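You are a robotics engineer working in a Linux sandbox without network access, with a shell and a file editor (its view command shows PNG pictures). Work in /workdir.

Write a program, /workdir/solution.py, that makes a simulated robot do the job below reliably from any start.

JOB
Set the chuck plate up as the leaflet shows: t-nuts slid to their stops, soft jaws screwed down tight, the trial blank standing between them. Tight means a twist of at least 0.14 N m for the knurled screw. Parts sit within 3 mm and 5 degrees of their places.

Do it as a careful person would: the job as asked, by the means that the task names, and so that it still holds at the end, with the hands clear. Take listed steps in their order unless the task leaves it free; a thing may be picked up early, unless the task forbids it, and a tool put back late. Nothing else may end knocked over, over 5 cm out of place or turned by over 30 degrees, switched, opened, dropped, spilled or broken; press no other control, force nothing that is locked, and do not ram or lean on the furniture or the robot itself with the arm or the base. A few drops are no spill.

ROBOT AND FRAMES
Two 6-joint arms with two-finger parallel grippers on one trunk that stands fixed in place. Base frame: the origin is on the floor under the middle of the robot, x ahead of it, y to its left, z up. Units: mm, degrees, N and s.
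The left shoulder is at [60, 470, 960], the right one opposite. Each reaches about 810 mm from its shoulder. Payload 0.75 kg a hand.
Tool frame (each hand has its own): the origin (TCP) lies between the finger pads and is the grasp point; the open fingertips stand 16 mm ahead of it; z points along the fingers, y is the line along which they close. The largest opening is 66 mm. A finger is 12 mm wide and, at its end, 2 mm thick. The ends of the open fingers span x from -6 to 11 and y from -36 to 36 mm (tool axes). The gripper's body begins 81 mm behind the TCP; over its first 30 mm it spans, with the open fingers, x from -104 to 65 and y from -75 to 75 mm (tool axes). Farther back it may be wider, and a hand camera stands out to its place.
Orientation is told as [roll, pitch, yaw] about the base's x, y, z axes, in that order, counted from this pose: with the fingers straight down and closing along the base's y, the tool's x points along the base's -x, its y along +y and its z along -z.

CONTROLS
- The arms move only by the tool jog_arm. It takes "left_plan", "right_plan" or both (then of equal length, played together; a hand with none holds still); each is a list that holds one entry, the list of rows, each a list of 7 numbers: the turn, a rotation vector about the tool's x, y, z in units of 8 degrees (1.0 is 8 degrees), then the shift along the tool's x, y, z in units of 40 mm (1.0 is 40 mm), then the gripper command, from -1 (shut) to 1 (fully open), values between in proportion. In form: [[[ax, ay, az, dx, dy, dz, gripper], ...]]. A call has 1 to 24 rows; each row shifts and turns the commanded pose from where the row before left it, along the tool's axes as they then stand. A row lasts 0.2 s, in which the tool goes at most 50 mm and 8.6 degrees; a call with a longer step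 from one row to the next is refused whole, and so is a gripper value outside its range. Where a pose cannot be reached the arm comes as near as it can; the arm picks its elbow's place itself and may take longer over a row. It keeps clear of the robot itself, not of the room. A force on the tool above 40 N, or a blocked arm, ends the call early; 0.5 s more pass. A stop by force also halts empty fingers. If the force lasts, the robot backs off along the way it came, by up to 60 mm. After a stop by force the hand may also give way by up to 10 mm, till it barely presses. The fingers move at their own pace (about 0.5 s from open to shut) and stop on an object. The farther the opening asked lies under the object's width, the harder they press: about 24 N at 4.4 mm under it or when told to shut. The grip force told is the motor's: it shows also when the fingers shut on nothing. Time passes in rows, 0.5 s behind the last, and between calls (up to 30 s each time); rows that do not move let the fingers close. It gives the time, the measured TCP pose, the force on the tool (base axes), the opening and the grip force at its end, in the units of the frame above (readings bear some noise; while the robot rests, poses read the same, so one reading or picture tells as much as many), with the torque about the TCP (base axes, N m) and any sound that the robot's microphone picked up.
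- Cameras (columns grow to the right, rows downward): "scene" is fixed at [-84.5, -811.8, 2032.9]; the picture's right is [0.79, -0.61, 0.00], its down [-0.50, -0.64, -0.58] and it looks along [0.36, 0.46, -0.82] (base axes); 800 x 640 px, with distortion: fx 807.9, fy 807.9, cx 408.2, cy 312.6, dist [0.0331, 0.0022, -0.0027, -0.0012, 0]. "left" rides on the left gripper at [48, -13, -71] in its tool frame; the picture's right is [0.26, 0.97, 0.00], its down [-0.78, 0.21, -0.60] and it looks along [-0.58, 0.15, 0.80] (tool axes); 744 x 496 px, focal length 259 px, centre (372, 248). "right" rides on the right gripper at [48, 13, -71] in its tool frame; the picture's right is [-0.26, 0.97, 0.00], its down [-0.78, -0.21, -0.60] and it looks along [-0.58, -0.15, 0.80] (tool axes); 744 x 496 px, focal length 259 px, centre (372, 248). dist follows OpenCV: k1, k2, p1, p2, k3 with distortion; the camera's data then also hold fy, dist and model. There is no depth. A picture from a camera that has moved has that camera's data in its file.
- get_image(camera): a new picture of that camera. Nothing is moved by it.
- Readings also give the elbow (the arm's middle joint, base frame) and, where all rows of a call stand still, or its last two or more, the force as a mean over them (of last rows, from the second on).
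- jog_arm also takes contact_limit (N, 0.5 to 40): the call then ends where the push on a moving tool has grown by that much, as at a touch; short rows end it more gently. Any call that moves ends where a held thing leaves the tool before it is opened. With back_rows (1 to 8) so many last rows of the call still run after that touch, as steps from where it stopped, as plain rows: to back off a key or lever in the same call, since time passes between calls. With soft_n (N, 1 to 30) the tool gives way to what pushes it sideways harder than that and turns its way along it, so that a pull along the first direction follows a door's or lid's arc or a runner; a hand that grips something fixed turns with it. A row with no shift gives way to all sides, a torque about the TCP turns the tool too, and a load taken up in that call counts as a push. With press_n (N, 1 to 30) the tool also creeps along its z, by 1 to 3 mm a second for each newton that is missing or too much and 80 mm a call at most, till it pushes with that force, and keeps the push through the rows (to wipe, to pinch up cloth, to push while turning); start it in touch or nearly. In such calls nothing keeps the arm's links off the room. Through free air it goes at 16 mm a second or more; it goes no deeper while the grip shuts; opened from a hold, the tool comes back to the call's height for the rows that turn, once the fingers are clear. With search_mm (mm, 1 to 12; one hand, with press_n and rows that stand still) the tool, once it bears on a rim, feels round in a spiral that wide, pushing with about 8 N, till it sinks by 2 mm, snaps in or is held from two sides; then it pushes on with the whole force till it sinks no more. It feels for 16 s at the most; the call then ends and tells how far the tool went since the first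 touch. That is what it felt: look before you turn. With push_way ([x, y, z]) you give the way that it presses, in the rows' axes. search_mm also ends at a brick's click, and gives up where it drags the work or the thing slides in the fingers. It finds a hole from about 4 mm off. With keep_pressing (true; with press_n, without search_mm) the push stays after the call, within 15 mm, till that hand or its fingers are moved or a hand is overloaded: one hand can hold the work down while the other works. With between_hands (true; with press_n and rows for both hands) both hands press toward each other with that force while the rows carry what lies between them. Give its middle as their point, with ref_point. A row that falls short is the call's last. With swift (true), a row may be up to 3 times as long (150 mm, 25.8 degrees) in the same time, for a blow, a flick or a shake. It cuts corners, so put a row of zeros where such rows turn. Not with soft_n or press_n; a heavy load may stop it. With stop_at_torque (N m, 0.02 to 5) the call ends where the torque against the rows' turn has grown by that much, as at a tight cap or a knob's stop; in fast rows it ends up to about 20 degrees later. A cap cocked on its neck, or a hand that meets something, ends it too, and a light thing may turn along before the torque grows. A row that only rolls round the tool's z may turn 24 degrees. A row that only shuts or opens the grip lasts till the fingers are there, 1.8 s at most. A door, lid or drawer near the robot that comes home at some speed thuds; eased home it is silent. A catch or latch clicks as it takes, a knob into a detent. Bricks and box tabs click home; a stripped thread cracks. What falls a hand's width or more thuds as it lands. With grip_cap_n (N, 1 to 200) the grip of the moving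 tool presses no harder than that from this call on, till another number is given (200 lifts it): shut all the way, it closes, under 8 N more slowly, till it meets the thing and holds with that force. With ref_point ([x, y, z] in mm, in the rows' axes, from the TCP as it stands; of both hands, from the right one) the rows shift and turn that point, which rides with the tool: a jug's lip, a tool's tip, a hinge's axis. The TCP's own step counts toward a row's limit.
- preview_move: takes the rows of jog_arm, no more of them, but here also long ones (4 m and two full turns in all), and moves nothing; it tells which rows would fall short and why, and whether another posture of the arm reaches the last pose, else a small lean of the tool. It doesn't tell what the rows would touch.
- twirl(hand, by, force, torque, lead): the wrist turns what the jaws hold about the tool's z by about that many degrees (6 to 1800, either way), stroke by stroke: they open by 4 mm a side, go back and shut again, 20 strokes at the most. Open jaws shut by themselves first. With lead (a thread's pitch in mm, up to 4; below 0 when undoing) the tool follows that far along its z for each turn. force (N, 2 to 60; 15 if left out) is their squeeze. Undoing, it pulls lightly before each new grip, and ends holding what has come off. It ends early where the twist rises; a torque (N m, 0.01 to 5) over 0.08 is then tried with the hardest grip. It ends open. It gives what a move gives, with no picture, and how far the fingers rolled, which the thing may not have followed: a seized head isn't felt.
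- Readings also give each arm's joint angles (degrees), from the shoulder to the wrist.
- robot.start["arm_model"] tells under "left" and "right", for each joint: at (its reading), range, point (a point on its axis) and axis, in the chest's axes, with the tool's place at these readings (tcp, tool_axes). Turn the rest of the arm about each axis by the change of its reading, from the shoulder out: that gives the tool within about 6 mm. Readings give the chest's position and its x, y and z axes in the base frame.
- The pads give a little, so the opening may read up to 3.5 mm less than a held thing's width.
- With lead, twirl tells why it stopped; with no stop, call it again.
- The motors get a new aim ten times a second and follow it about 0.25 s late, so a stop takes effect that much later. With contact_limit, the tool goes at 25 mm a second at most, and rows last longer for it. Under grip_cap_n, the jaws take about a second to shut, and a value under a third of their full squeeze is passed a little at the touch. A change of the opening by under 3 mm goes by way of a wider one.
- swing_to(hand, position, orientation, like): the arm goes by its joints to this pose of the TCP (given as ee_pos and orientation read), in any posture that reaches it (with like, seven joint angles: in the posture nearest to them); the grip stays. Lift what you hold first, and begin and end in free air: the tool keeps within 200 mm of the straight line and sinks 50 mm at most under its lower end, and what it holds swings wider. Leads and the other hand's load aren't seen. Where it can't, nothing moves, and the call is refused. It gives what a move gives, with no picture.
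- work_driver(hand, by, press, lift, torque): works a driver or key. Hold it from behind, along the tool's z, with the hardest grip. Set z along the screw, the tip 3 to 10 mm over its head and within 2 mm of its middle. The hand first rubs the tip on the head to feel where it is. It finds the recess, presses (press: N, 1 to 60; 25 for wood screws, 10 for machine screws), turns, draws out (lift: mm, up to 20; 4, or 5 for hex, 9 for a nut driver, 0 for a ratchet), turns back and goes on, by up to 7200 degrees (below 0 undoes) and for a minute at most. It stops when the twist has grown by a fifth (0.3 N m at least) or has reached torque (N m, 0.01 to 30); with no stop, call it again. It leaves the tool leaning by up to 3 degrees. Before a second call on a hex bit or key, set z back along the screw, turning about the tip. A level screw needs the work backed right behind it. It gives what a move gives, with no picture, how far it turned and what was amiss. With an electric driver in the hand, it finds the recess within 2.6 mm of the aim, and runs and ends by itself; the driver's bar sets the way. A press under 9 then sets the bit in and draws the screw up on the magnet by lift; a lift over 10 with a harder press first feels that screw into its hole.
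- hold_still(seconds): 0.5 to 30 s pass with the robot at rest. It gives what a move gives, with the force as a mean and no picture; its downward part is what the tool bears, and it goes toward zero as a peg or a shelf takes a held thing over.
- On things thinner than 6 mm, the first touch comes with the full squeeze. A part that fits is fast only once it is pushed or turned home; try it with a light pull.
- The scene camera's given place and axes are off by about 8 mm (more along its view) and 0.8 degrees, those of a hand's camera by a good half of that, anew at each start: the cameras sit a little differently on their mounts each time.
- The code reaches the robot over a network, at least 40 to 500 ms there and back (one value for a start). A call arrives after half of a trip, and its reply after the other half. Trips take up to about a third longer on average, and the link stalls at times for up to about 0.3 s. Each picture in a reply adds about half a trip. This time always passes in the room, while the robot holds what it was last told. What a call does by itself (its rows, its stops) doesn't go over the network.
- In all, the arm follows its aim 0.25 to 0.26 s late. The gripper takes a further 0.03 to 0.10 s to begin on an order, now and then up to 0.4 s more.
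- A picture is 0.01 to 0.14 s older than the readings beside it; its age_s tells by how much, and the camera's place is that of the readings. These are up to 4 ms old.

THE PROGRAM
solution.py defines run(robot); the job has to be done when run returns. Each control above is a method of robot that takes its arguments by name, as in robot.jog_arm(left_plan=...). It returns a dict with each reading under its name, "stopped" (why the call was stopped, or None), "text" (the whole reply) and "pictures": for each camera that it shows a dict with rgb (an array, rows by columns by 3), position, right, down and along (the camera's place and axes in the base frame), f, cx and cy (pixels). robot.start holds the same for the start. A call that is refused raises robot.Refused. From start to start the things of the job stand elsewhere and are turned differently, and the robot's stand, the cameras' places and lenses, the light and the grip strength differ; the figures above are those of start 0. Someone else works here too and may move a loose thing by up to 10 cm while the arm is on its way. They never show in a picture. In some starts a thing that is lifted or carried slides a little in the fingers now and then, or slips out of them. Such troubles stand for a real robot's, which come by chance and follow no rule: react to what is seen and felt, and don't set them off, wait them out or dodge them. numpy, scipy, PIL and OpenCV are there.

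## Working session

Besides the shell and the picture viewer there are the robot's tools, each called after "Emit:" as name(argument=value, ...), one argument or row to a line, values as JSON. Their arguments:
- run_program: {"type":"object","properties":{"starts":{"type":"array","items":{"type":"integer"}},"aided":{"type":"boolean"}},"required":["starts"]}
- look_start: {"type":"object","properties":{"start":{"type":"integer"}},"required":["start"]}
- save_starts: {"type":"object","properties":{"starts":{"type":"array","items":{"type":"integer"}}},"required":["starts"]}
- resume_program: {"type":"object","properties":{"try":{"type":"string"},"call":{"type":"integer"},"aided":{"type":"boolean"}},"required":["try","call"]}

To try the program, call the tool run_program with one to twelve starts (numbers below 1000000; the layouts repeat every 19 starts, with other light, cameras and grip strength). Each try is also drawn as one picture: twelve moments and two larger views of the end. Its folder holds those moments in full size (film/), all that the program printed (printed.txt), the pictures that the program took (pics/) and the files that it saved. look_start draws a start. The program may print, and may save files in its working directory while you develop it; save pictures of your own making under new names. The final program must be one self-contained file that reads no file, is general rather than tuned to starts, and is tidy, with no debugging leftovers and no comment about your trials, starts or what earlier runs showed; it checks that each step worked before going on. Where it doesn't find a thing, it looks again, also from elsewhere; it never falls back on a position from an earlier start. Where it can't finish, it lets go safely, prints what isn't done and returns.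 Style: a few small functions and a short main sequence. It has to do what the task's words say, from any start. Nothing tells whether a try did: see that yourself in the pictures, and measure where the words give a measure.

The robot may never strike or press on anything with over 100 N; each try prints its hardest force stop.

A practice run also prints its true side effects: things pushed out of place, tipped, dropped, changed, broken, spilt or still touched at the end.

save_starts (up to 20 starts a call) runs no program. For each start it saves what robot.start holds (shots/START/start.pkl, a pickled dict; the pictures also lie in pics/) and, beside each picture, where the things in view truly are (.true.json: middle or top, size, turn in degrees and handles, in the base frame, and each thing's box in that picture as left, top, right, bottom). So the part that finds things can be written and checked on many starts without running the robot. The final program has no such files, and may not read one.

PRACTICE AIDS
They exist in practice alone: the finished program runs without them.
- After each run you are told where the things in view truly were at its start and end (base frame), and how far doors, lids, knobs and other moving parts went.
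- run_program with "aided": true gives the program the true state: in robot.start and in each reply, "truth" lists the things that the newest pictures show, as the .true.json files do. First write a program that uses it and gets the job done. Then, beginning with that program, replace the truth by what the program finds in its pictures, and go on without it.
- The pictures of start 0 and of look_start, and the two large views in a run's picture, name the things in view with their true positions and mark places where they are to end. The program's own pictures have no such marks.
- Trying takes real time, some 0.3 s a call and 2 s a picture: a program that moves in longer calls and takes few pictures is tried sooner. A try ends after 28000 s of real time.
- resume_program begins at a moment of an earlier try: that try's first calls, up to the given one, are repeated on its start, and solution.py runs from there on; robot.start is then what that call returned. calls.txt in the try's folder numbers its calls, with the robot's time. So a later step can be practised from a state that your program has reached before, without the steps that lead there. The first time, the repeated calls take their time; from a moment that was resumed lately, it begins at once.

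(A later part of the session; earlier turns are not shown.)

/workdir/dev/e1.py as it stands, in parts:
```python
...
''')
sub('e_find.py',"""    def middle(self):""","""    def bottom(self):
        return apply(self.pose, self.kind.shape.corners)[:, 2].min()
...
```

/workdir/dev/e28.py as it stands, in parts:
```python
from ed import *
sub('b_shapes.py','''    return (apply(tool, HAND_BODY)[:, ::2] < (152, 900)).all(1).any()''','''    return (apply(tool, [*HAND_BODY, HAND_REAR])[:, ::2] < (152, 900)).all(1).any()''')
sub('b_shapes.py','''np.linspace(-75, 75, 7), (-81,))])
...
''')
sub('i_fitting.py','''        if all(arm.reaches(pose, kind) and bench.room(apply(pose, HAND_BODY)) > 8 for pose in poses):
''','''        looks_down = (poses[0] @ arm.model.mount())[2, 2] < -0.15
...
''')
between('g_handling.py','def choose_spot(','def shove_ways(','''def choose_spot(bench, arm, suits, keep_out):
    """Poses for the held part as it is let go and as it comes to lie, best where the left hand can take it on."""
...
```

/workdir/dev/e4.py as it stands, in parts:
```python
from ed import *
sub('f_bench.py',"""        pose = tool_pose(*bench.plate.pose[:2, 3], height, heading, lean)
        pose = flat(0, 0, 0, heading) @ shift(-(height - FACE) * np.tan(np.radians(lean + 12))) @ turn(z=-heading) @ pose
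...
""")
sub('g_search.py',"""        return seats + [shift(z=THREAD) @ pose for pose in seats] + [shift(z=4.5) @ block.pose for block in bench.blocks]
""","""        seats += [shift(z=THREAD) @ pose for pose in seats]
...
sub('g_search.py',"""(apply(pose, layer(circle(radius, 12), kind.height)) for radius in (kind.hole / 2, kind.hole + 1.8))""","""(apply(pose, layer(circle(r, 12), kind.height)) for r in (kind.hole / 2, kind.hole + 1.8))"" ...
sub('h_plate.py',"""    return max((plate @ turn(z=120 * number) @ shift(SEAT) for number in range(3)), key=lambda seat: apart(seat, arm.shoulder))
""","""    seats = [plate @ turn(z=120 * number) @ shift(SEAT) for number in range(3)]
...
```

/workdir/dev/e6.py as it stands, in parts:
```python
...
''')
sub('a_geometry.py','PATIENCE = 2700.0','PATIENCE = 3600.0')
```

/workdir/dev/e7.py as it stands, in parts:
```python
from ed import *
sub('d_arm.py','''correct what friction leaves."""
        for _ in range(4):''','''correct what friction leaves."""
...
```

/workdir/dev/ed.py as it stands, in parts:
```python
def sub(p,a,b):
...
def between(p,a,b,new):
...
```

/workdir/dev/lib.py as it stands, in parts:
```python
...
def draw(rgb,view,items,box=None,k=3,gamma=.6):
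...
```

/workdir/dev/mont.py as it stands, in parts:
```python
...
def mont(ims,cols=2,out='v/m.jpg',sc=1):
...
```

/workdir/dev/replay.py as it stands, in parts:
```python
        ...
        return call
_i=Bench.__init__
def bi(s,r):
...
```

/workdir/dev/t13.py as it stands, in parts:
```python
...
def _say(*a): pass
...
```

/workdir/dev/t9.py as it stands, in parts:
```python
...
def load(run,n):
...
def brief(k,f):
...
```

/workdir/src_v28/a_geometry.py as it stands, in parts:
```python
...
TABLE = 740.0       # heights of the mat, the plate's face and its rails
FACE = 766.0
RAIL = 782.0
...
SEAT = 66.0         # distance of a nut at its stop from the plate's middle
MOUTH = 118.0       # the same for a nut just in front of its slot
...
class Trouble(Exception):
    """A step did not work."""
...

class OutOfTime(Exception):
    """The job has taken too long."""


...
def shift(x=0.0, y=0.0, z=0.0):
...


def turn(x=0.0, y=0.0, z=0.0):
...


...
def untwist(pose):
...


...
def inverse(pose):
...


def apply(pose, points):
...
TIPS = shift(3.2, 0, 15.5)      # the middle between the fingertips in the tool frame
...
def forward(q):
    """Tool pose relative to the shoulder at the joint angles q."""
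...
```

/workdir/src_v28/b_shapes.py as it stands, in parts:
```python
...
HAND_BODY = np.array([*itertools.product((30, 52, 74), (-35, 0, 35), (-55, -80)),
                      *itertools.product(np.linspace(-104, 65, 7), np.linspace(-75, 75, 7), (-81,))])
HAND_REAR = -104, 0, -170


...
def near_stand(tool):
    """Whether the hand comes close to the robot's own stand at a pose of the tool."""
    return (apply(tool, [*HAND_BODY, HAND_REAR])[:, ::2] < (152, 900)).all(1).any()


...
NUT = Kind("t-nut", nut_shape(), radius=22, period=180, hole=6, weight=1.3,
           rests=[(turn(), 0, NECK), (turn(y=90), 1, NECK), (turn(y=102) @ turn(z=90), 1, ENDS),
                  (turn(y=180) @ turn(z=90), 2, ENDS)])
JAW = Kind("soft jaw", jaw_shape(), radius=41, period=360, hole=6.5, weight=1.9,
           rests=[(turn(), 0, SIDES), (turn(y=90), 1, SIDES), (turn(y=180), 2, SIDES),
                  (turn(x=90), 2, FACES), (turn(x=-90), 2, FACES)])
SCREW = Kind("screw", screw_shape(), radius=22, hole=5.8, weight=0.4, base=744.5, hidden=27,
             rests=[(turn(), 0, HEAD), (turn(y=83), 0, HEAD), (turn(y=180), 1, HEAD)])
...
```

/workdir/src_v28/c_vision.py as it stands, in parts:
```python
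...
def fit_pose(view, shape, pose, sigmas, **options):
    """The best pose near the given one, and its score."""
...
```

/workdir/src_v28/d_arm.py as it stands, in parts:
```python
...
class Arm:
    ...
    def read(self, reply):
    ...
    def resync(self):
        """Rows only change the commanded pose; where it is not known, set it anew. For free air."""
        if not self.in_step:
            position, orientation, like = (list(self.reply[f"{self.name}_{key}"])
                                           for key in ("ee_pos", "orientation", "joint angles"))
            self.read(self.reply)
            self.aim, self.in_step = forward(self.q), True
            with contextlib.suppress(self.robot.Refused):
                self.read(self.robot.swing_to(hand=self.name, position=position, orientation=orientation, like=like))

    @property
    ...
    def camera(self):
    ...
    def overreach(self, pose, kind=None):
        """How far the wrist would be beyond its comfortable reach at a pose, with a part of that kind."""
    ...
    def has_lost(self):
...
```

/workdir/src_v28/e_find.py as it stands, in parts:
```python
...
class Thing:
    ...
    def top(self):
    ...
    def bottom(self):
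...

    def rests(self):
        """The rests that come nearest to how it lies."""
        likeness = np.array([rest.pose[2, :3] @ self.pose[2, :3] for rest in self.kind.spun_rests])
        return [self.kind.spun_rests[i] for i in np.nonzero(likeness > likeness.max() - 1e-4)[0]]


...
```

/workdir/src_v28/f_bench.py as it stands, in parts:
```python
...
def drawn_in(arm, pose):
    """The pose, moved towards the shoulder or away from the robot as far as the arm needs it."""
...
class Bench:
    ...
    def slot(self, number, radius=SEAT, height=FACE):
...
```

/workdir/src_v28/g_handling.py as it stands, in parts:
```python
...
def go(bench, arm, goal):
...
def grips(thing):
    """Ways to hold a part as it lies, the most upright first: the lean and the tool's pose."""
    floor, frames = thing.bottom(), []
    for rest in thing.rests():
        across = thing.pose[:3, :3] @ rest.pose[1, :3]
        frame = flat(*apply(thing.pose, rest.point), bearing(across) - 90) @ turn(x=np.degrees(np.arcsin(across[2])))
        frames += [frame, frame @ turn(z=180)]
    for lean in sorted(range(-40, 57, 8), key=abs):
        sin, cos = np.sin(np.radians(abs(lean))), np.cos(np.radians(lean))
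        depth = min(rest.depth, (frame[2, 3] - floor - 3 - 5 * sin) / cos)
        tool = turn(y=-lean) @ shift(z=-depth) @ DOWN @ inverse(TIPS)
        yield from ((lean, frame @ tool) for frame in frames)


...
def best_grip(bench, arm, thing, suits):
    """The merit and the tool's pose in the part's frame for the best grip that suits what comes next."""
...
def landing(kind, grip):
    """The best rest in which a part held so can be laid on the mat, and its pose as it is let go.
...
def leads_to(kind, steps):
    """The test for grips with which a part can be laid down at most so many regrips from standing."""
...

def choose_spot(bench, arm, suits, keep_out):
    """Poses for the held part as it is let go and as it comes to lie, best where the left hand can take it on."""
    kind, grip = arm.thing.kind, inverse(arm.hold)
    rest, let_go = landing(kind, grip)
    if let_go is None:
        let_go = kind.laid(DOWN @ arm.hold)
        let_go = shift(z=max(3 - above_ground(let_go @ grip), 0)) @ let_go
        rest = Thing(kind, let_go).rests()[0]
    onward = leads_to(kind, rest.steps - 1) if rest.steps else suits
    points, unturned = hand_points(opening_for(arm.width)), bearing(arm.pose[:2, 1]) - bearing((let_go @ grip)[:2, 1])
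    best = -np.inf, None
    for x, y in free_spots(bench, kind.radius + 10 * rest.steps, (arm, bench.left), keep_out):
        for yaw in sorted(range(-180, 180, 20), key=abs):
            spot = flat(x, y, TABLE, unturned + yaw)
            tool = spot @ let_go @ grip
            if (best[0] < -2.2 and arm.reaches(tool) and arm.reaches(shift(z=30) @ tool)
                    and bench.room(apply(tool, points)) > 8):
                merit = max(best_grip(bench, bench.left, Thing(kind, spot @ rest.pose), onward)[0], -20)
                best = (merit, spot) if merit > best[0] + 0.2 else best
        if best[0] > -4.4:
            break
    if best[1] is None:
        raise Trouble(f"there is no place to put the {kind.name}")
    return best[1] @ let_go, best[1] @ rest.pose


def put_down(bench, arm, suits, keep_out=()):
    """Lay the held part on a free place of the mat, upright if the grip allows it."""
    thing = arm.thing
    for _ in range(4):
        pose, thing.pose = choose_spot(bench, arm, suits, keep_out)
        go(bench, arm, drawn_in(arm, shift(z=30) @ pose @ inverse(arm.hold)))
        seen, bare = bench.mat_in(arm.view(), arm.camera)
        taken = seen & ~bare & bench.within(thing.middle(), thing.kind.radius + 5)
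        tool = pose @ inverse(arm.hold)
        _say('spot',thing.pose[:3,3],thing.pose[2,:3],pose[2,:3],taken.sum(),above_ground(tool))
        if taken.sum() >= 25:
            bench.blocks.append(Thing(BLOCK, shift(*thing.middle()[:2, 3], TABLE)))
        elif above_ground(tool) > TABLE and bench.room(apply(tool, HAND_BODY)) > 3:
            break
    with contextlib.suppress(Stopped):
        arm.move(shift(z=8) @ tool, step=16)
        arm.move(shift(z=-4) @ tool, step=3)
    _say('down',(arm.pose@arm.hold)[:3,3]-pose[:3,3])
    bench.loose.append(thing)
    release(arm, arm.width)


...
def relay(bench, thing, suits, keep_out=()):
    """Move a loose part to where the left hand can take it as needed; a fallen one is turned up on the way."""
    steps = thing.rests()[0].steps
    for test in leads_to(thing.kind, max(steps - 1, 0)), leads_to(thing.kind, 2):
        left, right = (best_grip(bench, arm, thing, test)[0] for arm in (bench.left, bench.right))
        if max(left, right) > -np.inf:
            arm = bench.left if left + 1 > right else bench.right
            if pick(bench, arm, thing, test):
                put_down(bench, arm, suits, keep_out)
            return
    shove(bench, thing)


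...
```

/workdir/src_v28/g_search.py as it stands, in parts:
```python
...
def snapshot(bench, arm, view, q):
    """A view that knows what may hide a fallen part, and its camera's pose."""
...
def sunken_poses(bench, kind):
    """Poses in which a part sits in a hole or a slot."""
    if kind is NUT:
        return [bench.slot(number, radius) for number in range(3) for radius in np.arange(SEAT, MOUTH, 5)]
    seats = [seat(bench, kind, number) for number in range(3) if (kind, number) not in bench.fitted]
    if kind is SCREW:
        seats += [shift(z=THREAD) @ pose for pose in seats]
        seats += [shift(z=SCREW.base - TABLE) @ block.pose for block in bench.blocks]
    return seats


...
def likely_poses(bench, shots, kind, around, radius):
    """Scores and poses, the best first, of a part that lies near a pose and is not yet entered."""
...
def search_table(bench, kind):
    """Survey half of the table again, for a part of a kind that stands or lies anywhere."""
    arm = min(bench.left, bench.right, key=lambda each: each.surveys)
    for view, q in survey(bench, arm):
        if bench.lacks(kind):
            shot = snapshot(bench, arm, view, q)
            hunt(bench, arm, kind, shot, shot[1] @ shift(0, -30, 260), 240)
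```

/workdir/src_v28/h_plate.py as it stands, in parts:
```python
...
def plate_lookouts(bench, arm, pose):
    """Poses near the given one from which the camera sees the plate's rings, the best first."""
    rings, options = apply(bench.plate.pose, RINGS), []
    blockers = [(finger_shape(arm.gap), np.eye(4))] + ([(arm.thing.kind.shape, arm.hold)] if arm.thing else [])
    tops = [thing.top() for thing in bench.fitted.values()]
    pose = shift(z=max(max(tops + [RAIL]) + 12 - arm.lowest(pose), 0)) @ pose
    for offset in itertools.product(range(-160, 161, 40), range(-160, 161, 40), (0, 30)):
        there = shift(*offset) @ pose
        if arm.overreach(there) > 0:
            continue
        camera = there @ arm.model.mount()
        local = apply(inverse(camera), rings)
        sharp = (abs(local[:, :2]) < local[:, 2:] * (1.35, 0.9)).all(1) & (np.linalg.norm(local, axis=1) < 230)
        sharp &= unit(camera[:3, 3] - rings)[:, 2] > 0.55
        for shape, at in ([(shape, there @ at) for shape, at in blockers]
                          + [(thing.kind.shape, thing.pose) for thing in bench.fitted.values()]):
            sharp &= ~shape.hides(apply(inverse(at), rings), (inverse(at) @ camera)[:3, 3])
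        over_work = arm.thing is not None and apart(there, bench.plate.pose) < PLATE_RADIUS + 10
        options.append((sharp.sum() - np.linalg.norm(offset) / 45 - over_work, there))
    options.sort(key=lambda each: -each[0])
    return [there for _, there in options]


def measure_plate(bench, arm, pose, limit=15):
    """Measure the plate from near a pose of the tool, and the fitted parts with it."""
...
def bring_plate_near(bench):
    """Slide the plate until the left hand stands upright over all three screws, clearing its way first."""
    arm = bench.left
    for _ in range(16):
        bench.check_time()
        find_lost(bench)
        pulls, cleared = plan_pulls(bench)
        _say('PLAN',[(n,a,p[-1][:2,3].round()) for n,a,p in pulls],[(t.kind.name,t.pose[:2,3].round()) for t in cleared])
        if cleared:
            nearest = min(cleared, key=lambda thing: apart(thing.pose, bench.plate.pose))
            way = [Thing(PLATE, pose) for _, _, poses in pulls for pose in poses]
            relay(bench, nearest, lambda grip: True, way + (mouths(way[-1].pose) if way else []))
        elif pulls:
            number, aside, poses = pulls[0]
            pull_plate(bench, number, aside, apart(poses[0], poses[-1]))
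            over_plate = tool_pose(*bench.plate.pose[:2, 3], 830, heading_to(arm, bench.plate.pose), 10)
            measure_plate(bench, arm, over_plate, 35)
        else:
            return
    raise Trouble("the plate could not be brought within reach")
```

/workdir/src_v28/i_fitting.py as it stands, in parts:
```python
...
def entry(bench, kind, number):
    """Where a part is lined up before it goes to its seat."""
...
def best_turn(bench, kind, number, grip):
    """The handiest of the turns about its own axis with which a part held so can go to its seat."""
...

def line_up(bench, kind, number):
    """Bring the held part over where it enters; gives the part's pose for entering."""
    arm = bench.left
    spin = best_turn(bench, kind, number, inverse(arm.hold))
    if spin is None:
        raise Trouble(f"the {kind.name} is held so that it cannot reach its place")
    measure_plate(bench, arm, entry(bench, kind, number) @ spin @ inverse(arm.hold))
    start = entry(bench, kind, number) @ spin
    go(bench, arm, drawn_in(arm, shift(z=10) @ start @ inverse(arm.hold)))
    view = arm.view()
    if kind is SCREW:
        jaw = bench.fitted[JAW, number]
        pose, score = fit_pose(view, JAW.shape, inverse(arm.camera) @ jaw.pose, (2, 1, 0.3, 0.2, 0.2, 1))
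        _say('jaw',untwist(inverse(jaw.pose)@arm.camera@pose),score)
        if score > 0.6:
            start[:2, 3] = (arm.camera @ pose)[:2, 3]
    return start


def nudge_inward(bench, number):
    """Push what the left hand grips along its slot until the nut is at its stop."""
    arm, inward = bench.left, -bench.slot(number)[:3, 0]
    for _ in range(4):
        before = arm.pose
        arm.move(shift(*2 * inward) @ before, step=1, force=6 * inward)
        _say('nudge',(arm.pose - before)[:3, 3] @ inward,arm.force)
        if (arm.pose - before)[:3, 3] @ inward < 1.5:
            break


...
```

```bash
cd /workdir/dev; sed 's|^_i=Bench.__init__|exec(open("/workdir/dev/drop3.py").read())\n_i=Bench.__init__|' replay.py > replay3.py; (timeout 400 python3 replay3.py src_v28 028_start6 150 155 > /tmp/rp.txt 2>&1 &) ; cat > e29.py <<'E'
from ed import *
sub('b_shapes.py','''HAND_REAR = -104, 0, -170
''','')
sub('b_shapes.py','''    return (apply(tool, [*HAND_BODY, HAND_REAR])[:, ::2] < (152, 900)).all(1).any()''',
'''    off_edge = (apply(tool, [(-40, -15, -100), (-40, 15, -100)])[:, ::2] - (110, 860)).clip(0)
    return np.linalg.norm(off_edge, axis=1).min() < 126 or (apply(tool, HAND_BODY)[:, ::2] < (152, 900)).all(1).any()''')
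sub('h_plate.py','''        if arm.overreach(there) > 0:
''','''        if arm.overreach(there) > 0 or near_stand(there):
''')
sub('d_arm.py','''            self.aim, self.in_step = forward(self.q), True
            with contextlib.suppress(self.robot.Refused):
                self.read(self.robot.swing_to(hand=self.name, position=position, orientation=orientation, like=like))
''','''            aim = forward(self.q)
            with contextlib.suppress(self.robot.Refused):
                self.read(self.robot.swing_to(hand=self.name, position=position, orientation=orientation, like=like))
                self.aim, self.in_step = aim, True
''')
between('i_fitting.py','def line_up(','def nudge_inward(','''def line_up(bench, kind, number):
    """Bring the held part over where it enters; gives the part's pose for entering.

    A screw is lined up with its jaw, and with that alone where the hand leans too far to see the plate.
    """
    arm = bench.left
    spin = best_turn(bench, kind, number, inverse(arm.hold))
    if spin is None:
        raise Trouble(f"the {kind.name} is held so that it cannot reach its place")
    by_jaw_alone = kind is SCREW and arm.hold[2, 2] > -0.8
    if not by_jaw_alone:
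        measure_plate(bench, arm, entry(bench, kind, number) @ spin @ inverse(arm.hold))
    start = entry(bench, kind, number) @ spin
    go(bench, arm, drawn_in(arm, shift(z=10) @ start @ inverse(arm.hold)))
    view = arm.view()
    if kind is SCREW:
        jaw = bench.fitted[JAW, number]
        sigmas, reaches = (2, 1, 0.3, 0.2, 0.2, 1), (4, 3, 2, 2)
        if by_jaw_alone:
            sigmas, reaches = (3, 3, 1.5, 0.5, 0.5, 1.5), (12, 8, 6, *reaches)
        pose, score = fit_pose(view, JAW.shape, inverse(arm.camera) @ jaw.pose, sigmas, reaches=reaches)
        _say('jaw',untwist(inverse(jaw.pose)@arm.camera@pose),score)
        if score > 0.6:
            start[:2, 3] = (arm.camera @ pose)[:2, 3]
    return start


''')
sub('i_fitting.py','''        thing = arm.thing
        if thing and (arm.has_lost()''','''        thing, arm.slack = arm.thing, arm.slack / 2
        if thing and (arm.has_lost()''')
sub('e_find.py','''        """The rests that come nearest to how it lies."""
        likeness = np.array([rest.pose[2, :3] @ self.pose[2, :3] for rest in self.kind.spun_rests])
''','''        """The rests that come nearest to how it lies, and let the fingers pinch it about level."""
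        slopes = np.array([rest.pose[1:3, :3] @ self.pose[2, :3] for rest in self.kind.spun_rests])
        likeness = slopes[:, 1] - abs(slopes[:, 0]).clip(0.2)
''')
sub('g_search.py','''        return [bench.slot(number, radius) for number in range(3) for radius in np.arange(SEAT, MOUTH, 5)]
''','''        inside = [bench.slot(number, radius) for number in range(3) for radius in np.arange(SEAT, MOUTH, 5)]
        rolled = [shift(z=RAIL + 7 - FACE) @ pose @ turn(x=roll) @ shift(*-NUT.middle)
                  for pose in inside[::2] for roll in (-50, 50)]
        return inside + rolled
''')
sub('g_handling.py','''    for lean in sorted(range(-40, 57, 8), key=abs):
        sin, cos = np.sin(np.radians(abs(lean))), np.cos(np.radians(lean))
        depth = min(rest.depth, (frame[2, 3] - floor - 3 - 5 * sin) / cos)
''','''    depths = [rest.depth] + ([frame[2, 3] - thing.top() + 7] if thing.on_plate() else [])
    for depth, lean in itertools.product(depths, sorted(range(-40, 57, 8), key=abs)):
        sin, cos = np.sin(np.radians(abs(lean))), np.cos(np.radians(lean))
        depth = min(depth, (frame[2, 3] - floor - 3 - 5 * sin) / cos)
''')
sub('e_find.py','''    def rests(self):''','''    def on_plate(self):
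        return self.bottom() > TABLE + 15

    def rests(self):''')
sub('g_handling.py','''    steps = thing.rests()[0].steps
    for test in leads_to(thing.kind, max(steps - 1, 0)), leads_to(thing.kind, 2):
''','''    steps = 2 if thing.on_plate() and thing.pose[2, 2] < 0.9 else max(thing.rests()[0].steps - 1, 0)
    for test in leads_to(thing.kind, steps), leads_to(thing.kind, 9 if thing.on_plate() else 2):
''')
E
python3 e29.py; sed -n '/^def grips/,/^def opening_for/p' ../src/g_handling.py; python3 t13.py; cat /tmp/rp.txt; ls ../v/028*
```

```text
def grips(thing):
    """Ways to hold a part as it lies, the most upright first: the lean and the tool's pose."""
    floor, frames = thing.bottom(), []
    for rest in thing.rests():
        across = thing.pose[:3, :3] @ rest.pose[1, :3]
        frame = flat(*apply(thing.pose, rest.point), bearing(across) - 90) @ turn(x=np.degrees(np.arcsin(across[2])))
        frames += [frame, frame @ turn(z=180)]
    depths = [rest.depth] + ([frame[2, 3] - thing.top() + 7] if thing.on_plate() else [])
    for depth, lean in itertools.product(depths, sorted(range(-40, 57, 8), key=abs)):
        sin, cos = np.sin(np.radians(abs(lean))), np.cos(np.radians(lean))
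        depth = min(depth, (frame[2, 3] - floor - 3 - 5 * sin) / cos)
        tool = turn(y=-lean) @ shift(z=-depth) @ DOWN @ inverse(TIPS)
        yield from ((lean, frame @ tool) for frame in frames)


def opening_for(width):
025_start11 [391.07  85.4 ] 63.094697366542924
0 [421. 144.] ['-1.2/67', '-0.8/67', '-', '-', '-0.8/67', '-1.3/67', '-1.1/43', '-0.9/67', '-0.4/67', '-', '-0.6/67', '-1.1/67'] 5.3s
1 [325.  82.] ['-1.2/58', '-0.8/58', '-', '-', '-0.8/59', '-1.3/58', '-1.1/43', '-0.9/58', '-0.4/58', '-', '-0.6/59', '-1.1/58'] 4.9s
2 [427.  30.] ['-1.2/58', '-0.8/58', '-', '-', '-0.8/59', '-1.3/58', '-1.1/43', '-0.9/58', '-0.4/58', '-', '-0.6/59', '-1.1/58'] 5.3s
[417.83  24.06 858.42] [-68.71  62.1   45.17  61.38  91.11  71.54]
025_start6 [367.26  84.62] 94.73554651099693
0 [362. 150.] ['-1.2/67', '-0.8/67', '-', '-', '-1.1/67', '-1.3/67', '-1.1/43', '-0.9/67', '-0.4/66', '-', '-0.6/67', '-1.1/67'] 5.9s
1 [313.  47.] ['-1.2/43', '-0.8/43', '-', '-', '-', '-', '-1.1/43', '-0.9/43', '-', '-', '-0.6/43', '-1.1/42'] 6.8s
2 [427.  56.] ['-1.2/67', '-0.8/67', '-', '-', '-1.1/67', '-1.3/67', '-1.1/43', '-0.9/67', '-0.4/66', '-', '-0.6/67', '-1.1/67'] 4.6s
[431.8   66.74 856.85] [-24.98  48.85  77.35 -71.32  72.44 -57.45]
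025_start12 [414.06 110.33] 89.71361080028228
0 [414. 176.] ['-1.2/67', '-0.8/67', '-', '-', '-0.8/67', '-1.3/67', '-1.1/43', '-0.9/67', '-0.4/66', '-', '-0.6/67', '-1.1/67'] 5.1s
1 [357.  78.] ['-1.2/67', '-0.8/67', '-', '-', '-0.8/67', '-1.3/67', '-1.1/43', '-0.9/67', '-0.4/66', '-', '-0.6/67', '-1.1/67'] 4.8s
2 [471.  77.] ['-1.2/67', '-0.8/67', '-', '-', '-0.8/67', '-1.3/67', '-1.1/43', '-0.9/67', '-0.4/66', '-', '-0.6/67', '-1.1/67'] 4.2s
[476.79  86.87 856.85] [-23.75  58.35  57.44 -66.29  86.32 -64.51]
Mishap: the left arm: stopped in row 4 (left hand): the held thing left the tool; the commanded pose is now the measured one.
../v/028_start6_150.pkl
../v/028_start6_155.pkl
```

```bash
cd /workdir/dev; cat > t15.py <<'E'
from t9 import *
def _say(*a): pass
b,view=load('028_start6',150)
print(b.plate.pose[:3,3],[t.kind.name for t in b.loose])
st,L=pickle.load(open('/workdir/runs/028_start6/log.pkl','rb'))
pics=[i for i in range(145,200) if L[i-1][2].get('pictures')]; print(pics)
for i in 151,159,167:
    t=time.time(); print(i,brief(NUT,likely_poses(b,[snapshot(b,*view(i))],NUT,shift(321,56,790),150)),'%.1f'%(time.time()-t))
ims=[]
for pair in (153,155),(161,163),(169,171),(179,181):
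    t=time.time(); shots=[snapshot(b,*view(i)) for i in pair]; f=likely_poses(b,shots,NUT,shift(335,58,785),27); print(brief(NUT,f),'%.1f'%(time.time()-t))
    for v,c in shots: ims.append(draw(v.rgb,v,[(NUT.shape,inverse(c)@f[0][1])]))
    th=Thing(NUT,f[0][1]); b.loose.append(th); print(th.rests()[0][1:],th.bottom(),th.top(),th.on_plate())
    for a in b.left,b.right:
        m,g=best_grip(b,a,th,leads_to(NUT,2))
        if g is not None: T=th.pose@g; print(a.name,'%.1f'%m,(T@TIPS)[:3,3],T[:3,2],T[:3,1],landing(NUT,g)[0].steps)
    b.loose.remove(th)
mont(ims,4,'/workdir/v/m.jpg')
E
python3 t15.py
```

```text
[393.44 105.05 766.  ] ['screw', 't-nut', 'screw', 'screw', 'soft jaw', 'blank', 'soft jaw', 'soft jaw', 't-nut']
[151, 153, 155, 159, 161, 163, 167, 169, 171, 173, 175, 177, 179, 181, 183, 185, 187, 191, 193, 195, 197, 199]
151 [('0.71', [326.0, 70.0, 803.0], [0.0, -0.1, -1.0]), ('0.70', [333.0, 61.0, 790.0], [0.0, 1.0, -0.1]), ('0.63', [332.0, 65.0, 801.0], [0.2, -0.8, 0.6]), ('0.61', [324.0, 67.0, 806.0], [-1.0, 0.0, 0.0])] 9.0
159 [('0.77', [333.0, 58.0, 783.0], [0.1, 0.1, -1.0]), ('0.71', [331.0, 59.0, 795.0], [0.0, -0.9, 0.5]), ('0.71', [335.0, 58.0, 785.0], [-0.0, 1.0, -0.2]), ('0.62', [324.0, 68.0, 808.0], [-1.0, 0.0, 0.1])] 9.0
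167 [('0.76', [323.0, 67.0, 803.0], [-0.3, -0.1, -1.0]), ('0.74', [334.0, 60.0, 793.0], [0.0, -0.9, 0.5]), ('0.70', [335.0, 58.0, 785.0], [-0.0, 1.0, -0.2]), ('0.61', [324.0, 68.0, 807.0], [-1.0, 0.0, 0.1])] 8.9
[('0.74', [332.0, 63.0, 784.0], [0.0, -0.2, -1.0]), ('0.68', [335.0, 58.0, 786.0], [-0.0, -0.8, 0.6])] 5.0
(2, 35.5, 4, (0, 0, 15)) 768.6017072157148 800.4923897790904 True
left -0.0 [332.59  62.69 793.49] [-0.03 -0.02 -1.  ] [ 0.81  0.59 -0.03] 1
right -0.5 [335.04  59.31 792.6 ] [-0.27  0.31 -0.91] [-0.81 -0.59  0.03] 1
[('0.73', [332.0, 62.0, 785.0], [0.1, -0.2, -1.0]), ('0.69', [335.0, 58.0, 787.0], [-0.0, -0.8, 0.6])] 4.9
(2, 35.5, 4, (0, 0, 15)) 768.6566551593337 802.2738800252181 True
left -0.0 [332.36  62.73 795.23] [-0.07 -0.05 -1.  ] [ 0.81  0.58 -0.09] 1
right -0.9 [335.65  57.84 793.55] [-0.37  0.39 -0.84] [-0.81 -0.58  0.09] 1
[('0.71', [332.0, 63.0, 785.0], [0.0, -0.2, -1.0]), ('0.68', [335.0, 58.0, 786.0], [-0.0, -0.8, 0.6])] 5.0
(2, 35.5, 4, (0, 0, 15)) 769.1764775568186 801.136947597028 True
left -0.0 [332.4   62.64 794.13] [-0.02 -0.02 -1.  ] [ 0.8   0.59 -0.03] 1
right -0.5 [334.88  59.24 793.24] [-0.26  0.31 -0.91] [-0.8  -0.59  0.03] 1
[('0.75', [335.0, 58.0, 787.0], [0.1, -0.8, 0.6]), ('0.69', [331.0, 63.0, 786.0], [0.1, -0.1, -1.0]), ('0.64', [334.0, 60.0, 786.0], [0.1, 0.8, -0.6])] 5.2
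(1, 35.5, 4, (0, 0, 15)) 767.5137099084325 802.4721380376149 True
left -0.0 [335.51  58.07 795.45] [-0.05 -0.04 -1.  ] [ 0.81  0.58 -0.06] 0
right -0.5 [337.95  54.49 794.21] [-0.35  0.4  -0.85] [-0.81 -0.58  0.06] 0
```

View /workdir/v/m.jpg

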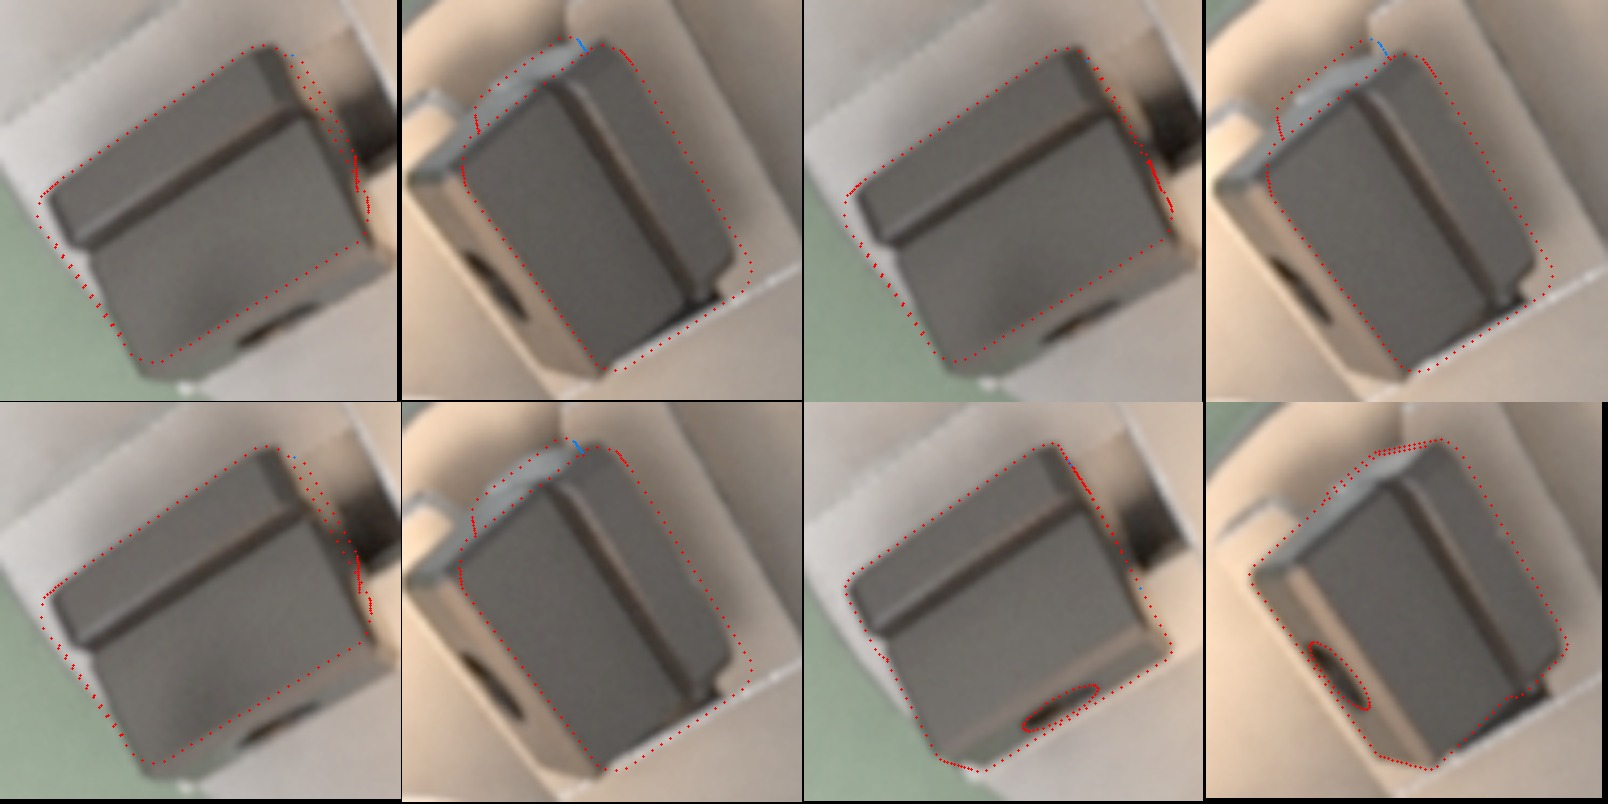

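```bash
cd /workdir/dev; cat > e30.py <<'E'
from ed import *
sub('g_handling.py','''    depths = [rest.depth] + ([frame[2, 3] - thing.top() + 7] if thing.on_plate() else [])
''','''    depths = [rest.depth] + [frame[2, 3] - thing.top() + bite for bite in (11, 7) if thing.on_plate()]
''')
sub('g_handling.py','''    steps = 2 if thing.on_plate() and thing.pose[2, 2] < 0.9 else max(thing.rests()[0].steps - 1, 0)
    for test in leads_to(thing.kind, steps), leads_to(thing.kind, 9 if thing.on_plate() else 2):
''','''    tests = [leads_to(thing.kind, max(thing.rests()[0].steps - 1, 0)), leads_to(thing.kind, 2)]
    if thing.on_plate() and thing.pose[2, 2] < 0.9:
        tests = [leads_to(thing.kind, 2), any_grip]
    for test in tests:
''')
sub('g_handling.py','''def choose_spot(''','''def any_grip(_):
    return True


def choose_spot(''')
sub('h_plate.py','lambda grip: True','any_grip')
sub('i_fitting.py','lambda grip: True','any_grip')
sub('a_geometry.py','''class OutOfTime(Exception):
    """The job has taken too long."""''','''class Hopeless(Exception):
    """Trying again would not help."""''')
sub('f_bench.py','OutOfTime','Hopeless')
sub('g_search.py','''each.surveys)
    for view''','''each.surveys)
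    if arm.surveys > 4:
        raise Hopeless(f"a {kind.name} is nowhere to be seen")
    for view''')
E
python3 e30.py; sed -i 's/OutOfTime/Hopeless/' drop*.py; grep -n OutOfTime ../src/*; python3 t15.py | tail -8; ./fin.sh; cd ..; awk 'length>120' solution.py; grep -n "_R\b\|_say\|_tb" solution.py; python3 -m pyflakes solution.py 2>&1 | head; python3 -c "import solution"; wc -l solution.py; cp -r src src_v29; cp solution.py dev/final_v29.py; tail -22 solution.py
```

```text
[('0.71', [332.0, 63.0, 785.0], [0.0, -0.2, -1.0]), ('0.68', [335.0, 58.0, 786.0], [-0.0, -0.8, 0.6])] 4.7
(2, 35.5, 4, (0, 0, 15)) 769.1764775568186 801.136947597028 True
left -0.0 [332.4   62.64 794.13] [-0.02 -0.02 -1.  ] [ 0.8   0.59 -0.03] 1
right -0.5 [334.88  59.24 793.24] [-0.26  0.31 -0.91] [-0.8  -0.59  0.03] 1
[('0.75', [335.0, 58.0, 787.0], [0.1, -0.8, 0.6]), ('0.69', [331.0, 63.0, 786.0], [0.1, -0.1, -1.0]), ('0.64', [334.0, 60.0, 786.0], [0.1, 0.8, -0.6])] 5.5
(1, 35.5, 4, (0, 0, 15)) 767.5137099084325 802.4721380376149 True
left -0.0 [335.51  58.07 795.45] [-0.05 -0.04 -1.  ] [ 0.81  0.58 -0.06] 0
right -0.5 [337.95  54.49 794.21] [-0.35  0.4  -0.85] [-0.81 -0.58  0.06] 0
python3.13: No module named pyflakes
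2073 solution.py
            print(f"Mishap: {trouble}.")
            last = trouble
    raise last


PARTS = [(kind, number) for kind in (NUT, JAW, SCREW) for number in range(3)] + [(BLANK, 0)]


def run(robot):
    bench, to_do = Bench(robot), list(PARTS)
    try:
        persist(bench, take_stock)
        persist(bench, bring_plate_near)
        while to_do:
            persist(bench, set_part, *to_do[0])
            to_do.pop(0)
    except Exception as trouble:
        print(f"Gave up: {trouble}. Not done:", ", ".join(f"{kind.name} {number + 1}" for kind, number in to_do))
    try:
        persist(bench, withdraw)
    except Trouble as trouble:
        print(f"The hands are not clear: {trouble}.")
```

Emit:
run_program(
  starts=[114,115,117,118,120,122],
)

```text
start 114: the program ran to its end; ended at 1435 s after 1005 calls; force stops 1, the hardest at 40 N; side effects: none; picture: runs/029_start114/film.png
truly, at the start (base frame, mm): bare chuck plate middle [555.0, 20.0, 761.0], turned 180.0 degrees; t-nut middle [430.0, 416.0, 754.0], turned -29.0 degrees; soft jaw middle [491.0, -179.0, 757.0], turned 159.0 degrees; t-nut middle [429.0, 338.0, 754.0], turned -36.0 degrees; soft jaw middle [576.0, -259.0, 757.0], turned -142.0 degrees; t-nut middle [420.0, 166.0, 754.0], turned -92.0 degrees; soft jaw middle [475.0, -273.0, 757.0], turned -161.0 degrees; trial blank middle [586.0, -147.0, 777.0], turned 58.0 degrees; knurled screw middle [563.0, 333.0, 765.0], turned -124.0 degrees; knurled screw middle [535.0, 291.0, 765.0], turned -124.0 degrees; knurled screw middle [508.0, 249.0, 765.0], turned -124.0 degrees; screw holder middle [535.0, 291.0, 751.0], turned -124.0 degrees
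truly, at the end (base frame, mm): bare chuck plate middle [426.0, 122.0, 761.0], turned -144.0 degrees; soft jaw middle [481.0, 97.0, 799.0], turned -25.0 degrees; soft jaw middle [377.0, 86.0, 799.0], turned -145.0 degrees; soft jaw middle [419.0, 182.0, 799.0], turned 95.0 degrees; trial blank middle [425.0, 122.0, 819.0], turned 82.0 degrees; knurled screw middle [486.0, 95.0, 807.0], turned 179.0 degrees; knurled screw middle [373.0, 83.0, 807.0], turned 170.0 degrees; knurled screw middle [419.0, 187.0, 807.0], turned -171.0 degrees; screw holder middle [535.0, 291.0, 751.0], turned -124.0 degrees
Mishap: the left arm: left hand out of reach, approached as far as the arm can.
Mishap: the left arm: stopped in row 14 (left hand): the held thing left the tool; the commanded pose is now the measured one.
Mishap: the left arm: stopped in row 6 (left hand): the held thing left the tool; the commanded pose is now the measured one.
Mishap: the left arm: stopped in row 1 (left hand): the force on the tool passed its limit at 40 N (the readings are from after the stop); the commanded pose is now the measured one.

start 115: the program ran to its end; ended at 1494 s after 939 calls; force stops 1, the hardest at 40 N; side effects: none; picture: runs/029_start115/film.png
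truly, at the start (base frame, mm): bare chuck plate middle [536.0, 123.0, 761.0], turned 0.0 degrees; t-nut middle [380.0, 445.0, 754.0], turned -14.0 degrees; soft jaw middle [422.0, -101.0, 757.0], turned 172.0 degrees; t-nut middle [456.0, 441.0, 754.0], turned 13.0 degrees; soft jaw middle [560.0, -183.0, 757.0], turned 179.0 degrees; t-nut middle [461.0, 276.0, 754.0], turned 15.0 degrees; soft jaw middle [471.0, -220.0, 757.0], turned 19.0 degrees; trial blank middle [644.0, -141.0, 777.0], turned 104.0 degrees; knurled screw middle [553.0, 484.0, 765.0], turned -109.0 degrees; knurled screw middle [537.0, 436.0, 765.0], turned -109.0 degrees; knurled screw middle [521.0, 389.0, 765.0], turned -109.0 degrees
truly, at the end (base frame, mm): bare chuck plate middle [480.0, 183.0, 761.0], turned -44.0 degrees; soft jaw middle [524.0, 142.0, 799.0], turned -44.0 degrees; soft jaw middle [422.0, 166.0, 799.0], turned -164.0 degrees; soft jaw middle [494.0, 243.0, 799.0], turned 76.0 degrees; trial blank middle [479.0, 183.0, 819.0], turned 126.0 degrees; knurled screw middle [527.0, 138.0, 807.0], turned 172.0 degrees; knurled screw middle [495.0, 247.0, 807.0], turned -171.0 degrees; knurled screw middle [417.0, 165.0, 807.0], turned -176.0 degrees; screw holder middle [537.0, 436.0, 751.0], turned -109.0 degrees; green sensor lead middle [483.0, 755.0, 743.0]
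Mishap: the left arm: stopped in row 1 (left hand): the force on the tool passed its limit at 40 N (the readings are from after the stop); the commanded pose is now the measured one.

start 117: the program ran to its end; ended at 1015 s after 719 calls; force stops 0; side effects: none; picture: runs/029_start117/film.png
truly, at the start (base frame, mm): bare chuck plate middle [447.0, 160.0, 761.0], turned -17.0 degrees; t-nut middle [341.0, 447.0, 754.0], turned -48.0 degrees; soft jaw middle [395.0, -26.0, 757.0], turned 157.0 degrees; t-nut middle [346.0, 385.0, 754.0], turned -30.0 degrees; soft jaw middle [401.0, -152.0, 757.0], turned -154.0 degrees; t-nut middle [406.0, 391.0, 754.0], turned -9.0 degrees; soft jaw middle [337.0, -276.0, 757.0], turned 145.0 degrees; trial blank middle [506.0, -34.0, 777.0], turned 77.0 degrees; knurled screw middle [491.0, 450.0, 765.0], turned -90.0 degrees; knurled screw middle [491.0, 400.0, 765.0], turned -90.0 degrees; knurled screw middle [492.0, 350.0, 765.0], turned -90.0 degrees; screw holder middle [491.0, 400.0, 751.0], turned -90.0 degrees
truly, at the end (base frame, mm): bare chuck plate middle [447.0, 160.0, 761.0], turned -17.0 degrees; soft jaw middle [505.0, 143.0, 799.0], turned -18.0 degrees; soft jaw middle [433.0, 219.0, 799.0], turned 103.0 degrees; soft jaw middle [403.0, 118.0, 799.0], turned -137.0 degrees; trial blank middle [448.0, 159.0, 819.0], turned 93.0 degrees; knurled screw middle [432.0, 224.0, 807.0], turned -151.0 degrees; knurled screw middle [399.0, 115.0, 807.0], turned -154.0 degrees; knurled screw middle [510.0, 141.0, 807.0], turned -150.0 degrees; screw holder middle [491.0, 400.0, 751.0], turned -90.0 degrees

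start 118: the program ran to its end; ended at 1717 s after 1258 calls; force stops 0; side effects: none; picture: runs/029_start118/film.png
truly, at the start (base frame, mm): bare chuck plate middle [492.0, -9.0, 761.0], turned -59.0 degrees; t-nut middle [422.0, 395.0, 754.0], turned 28.0 degrees; soft jaw middle [496.0, -246.0, 757.0], turned 13.0 degrees; t-nut middle [429.0, 321.0, 754.0], turned -5.0 degrees; soft jaw middle [333.0, -244.0, 757.0], turned -178.0 degrees; t-nut middle [357.0, 239.0, 754.0], turned -84.0 degrees; soft jaw middle [342.0, -312.0, 757.0], turned -168.0 degrees; trial blank middle [604.0, -257.0, 777.0], turned -19.0 degrees; knurled screw middle [597.0, 281.0, 765.0], turned -117.0 degrees; knurled screw middle [574.0, 236.0, 765.0], turned -117.0 degrees; knurled screw middle [551.0, 192.0, 765.0], turned -117.0 degrees; screw holder middle [574.0, 236.0, 751.0], turned -117.0 degrees
truly, at the end (base frame, mm): bare chuck plate middle [403.0, 107.0, 761.0], turned -51.0 degrees; soft jaw middle [343.0, 99.0, 799.0], turned -172.0 degrees; soft jaw middle [441.0, 60.0, 799.0], turned -52.0 degrees; soft jaw middle [425.0, 164.0, 799.0], turned 68.0 degrees; trial blank middle [604.0, -257.0, 777.0], turned -19.0 degrees; knurled screw middle [559.0, 238.0, 782.0], turned -122.0 degrees; knurled screw middle [427.0, 168.0, 807.0], turned -150.0 degrees; knurled screw middle [444.0, 56.0, 807.0], turned -162.0 degrees; green sensor lead middle [433.0, 655.0, 743.0]; screw holder middle [574.0, 236.0, 751.0], turned -117.0 degrees; green plug middle [571.0, 631.0, 746.0], turned -90.0 degrees; green plug middle [571.0, 679.0, 746.0], turned -90.0 degrees; red plug middle [531.0, 726.0, 747.0], turned -90.0 degrees
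Mishap: the left arm: stopped in row 9 (left hand): the held thing left the tool; the commanded pose is now the measured one.
Mishap: no screw could be taken up.
Mishap: no screw could be taken up.
Mishap: no screw could be taken up.
Mishap: no screw could be taken up.
Mishap: no screw could be taken up.
Mishap: no screw could be taken up.
Mishap: no screw could be taken up.
Mishap: no screw could be taken up.
Mishap: no screw could be taken up.
Mishap: no screw could be taken up.
Mishap: no screw could be taken up.
Gave up: no screw could be taken up. Not done: screw 3, blank 1

start 120: the program ran to its end; ended at 1507 s after 857 calls; force stops 0; side effects: none; picture: runs/029_start120/film.png
truly, at the start (base frame, mm): bare chuck plate middle [503.0, 58.0, 761.0], turned 37.0 degrees; t-nut middle [360.0, 427.0, 754.0], turned 145.0 degrees; soft jaw middle [377.0, -136.0, 757.0], turned -169.0 degrees; t-nut middle [439.0, 241.0, 754.0], turned 26.0 degrees; soft jaw middle [402.0, -232.0, 757.0], turned -179.0 degrees; t-nut middle [357.0, 268.0, 754.0], turned -10.0 degrees; soft jaw middle [512.0, -232.0, 757.0], turned 161.0 degrees; trial blank middle [494.0, -149.0, 777.0], turned -161.0 degrees; knurled screw middle [502.0, 412.0, 765.0], turned -120.0 degrees; knurled screw middle [478.0, 368.0, 765.0], turned -120.0 degrees; knurled screw middle [453.0, 325.0, 765.0], turned -120.0 degrees; screw holder middle [478.0, 368.0, 751.0], turned -120.0 degrees
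truly, at the end (base frame, mm): bare chuck plate middle [399.0, 103.0, 761.0], turned 97.0 degrees; soft jaw middle [391.0, 164.0, 799.0], turned 97.0 degrees; soft jaw middle [351.0, 67.0, 799.0], turned -143.0 degrees; soft jaw middle [455.0, 80.0, 799.0], turned -24.0 degrees; trial blank middle [399.0, 104.0, 819.0], turned -152.0 degrees; knurled screw middle [460.0, 78.0, 807.0], turned 161.0 degrees; knurled screw middle [391.0, 169.0, 807.0], turned -178.0 degrees; knurled screw middle [347.0, 64.0, 807.0], turned 167.0 degrees; screw holder middle [478.0, 368.0, 751.0], turned -120.0 degrees
Mishap: the left arm: the part left the fingers.
Mishap: the left arm: stopped in row 1 (left hand): the held thing left the tool; the commanded pose is now the measured one.
Mishap: the left arm: the part left the fingers.
Mishap: the left arm: stopped in row 1 (left hand): the held thing left the tool; the commanded pose is now the measured one.

start 122: the program ran to its end; ended at 1289 s after 851 calls; force stops 0; side effects: none; picture: runs/029_start122/film.png
truly, at the start (base frame, mm): bare chuck plate middle [555.0, 70.0, 761.0], turned -180.0 degrees; t-nut middle [400.0, 438.0, 754.0], turned -2.0 degrees; soft jaw middle [414.0, -99.0, 757.0], turned -156.0 degrees; t-nut middle [414.0, 349.0, 754.0], turned 2.0 degrees; soft jaw middle [570.0, -268.0, 757.0], turned -159.0 degrees; t-nut middle [521.0, 337.0, 754.0], turned -52.0 degrees; soft jaw middle [396.0, -207.0, 757.0], turned 174.0 degrees; trial blank middle [583.0, -96.0, 777.0], turned 6.0 degrees; knurled screw middle [651.0, 359.0, 765.0], turned -119.0 degrees; knurled screw middle [627.0, 316.0, 765.0], turned -119.0 degrees; knurled screw middle [602.0, 272.0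, 765.0], turned -119.0 degrees
truly, at the end (base frame, mm): bare chuck plate middle [460.0, 166.0, 761.0], turned -178.0 degrees; soft jaw middle [493.0, 115.0, 799.0], turned -58.0 degrees; soft jaw middle [399.0, 164.0, 799.0], turned -178.0 degrees; soft jaw middle [488.0, 220.0, 799.0], turned 62.0 degrees; trial blank middle [461.0, 166.0, 819.0], turned 16.0 degrees; knurled screw middle [394.0, 163.0, 807.0], turned 178.0 degrees; knurled screw middle [495.0, 110.0, 807.0], turned 179.0 degrees; knurled screw middle [491.0, 224.0, 807.0], turned -162.0 degrees; screw holder middle [627.0, 316.0, 751.0], turned -119.0 degrees; green sensor lead middle [483.0, 705.0, 743.0]
```

```bash
cd /workdir/runs; ls 029_start118; grep -n "left the tool" 029_start118/calls.txt | cut -c1-200; sed -n 1,3p 029_start118/calls.txt | cut -c1-200; for s in 114 115; do grep -n "force on the tool" -B8 -A6 029_start$s/calls.txt | cut -c1-220; done; ls 029_start118/pics | tail -130 | grep png | tr '\n' ' '
```

```text
calls.txt
film
film.png
pics
printed.txt
solution.py
1 0.8 s swing_to
2 3.4 s jog_arm
3 4.2 s swing_to
861_left.png 863_left.png 867_left.png 869_left.png 872_left.png 874_left.png 876_left.png 878_left.png 880_left.png 882_left.png 884_left.png 886_left.png 888_left.png 890_left.png 892_left.png 894_left.png 896_left.png 898_left.png 900_left.png 902_left.png 904_left.png 906_left.png 908_left.png 912_left.png 914_left.png 916_left.png 918_left.png 921_left.png 923_left.png 925_left.png 927_left.png 929_left.png 931_left.png 933_left.png 935_left.png 937_left.png 939_left.png 941_left.png 943_left.png 945_left.png 947_left.png 949_left.png 951_left.png 953_left.png 957_left.png 959_left.png 961_left.png 963_left.png 965_left.png 967_left.png 969_left.png 972_left.png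 974_left.png 976_left.png 978_left.png 980_left.png 982_left.png 984_left.png 986_left.png 988_left.png 990_left.png 992_left.png 994_left.png 996_left.png 998_left.png 
```

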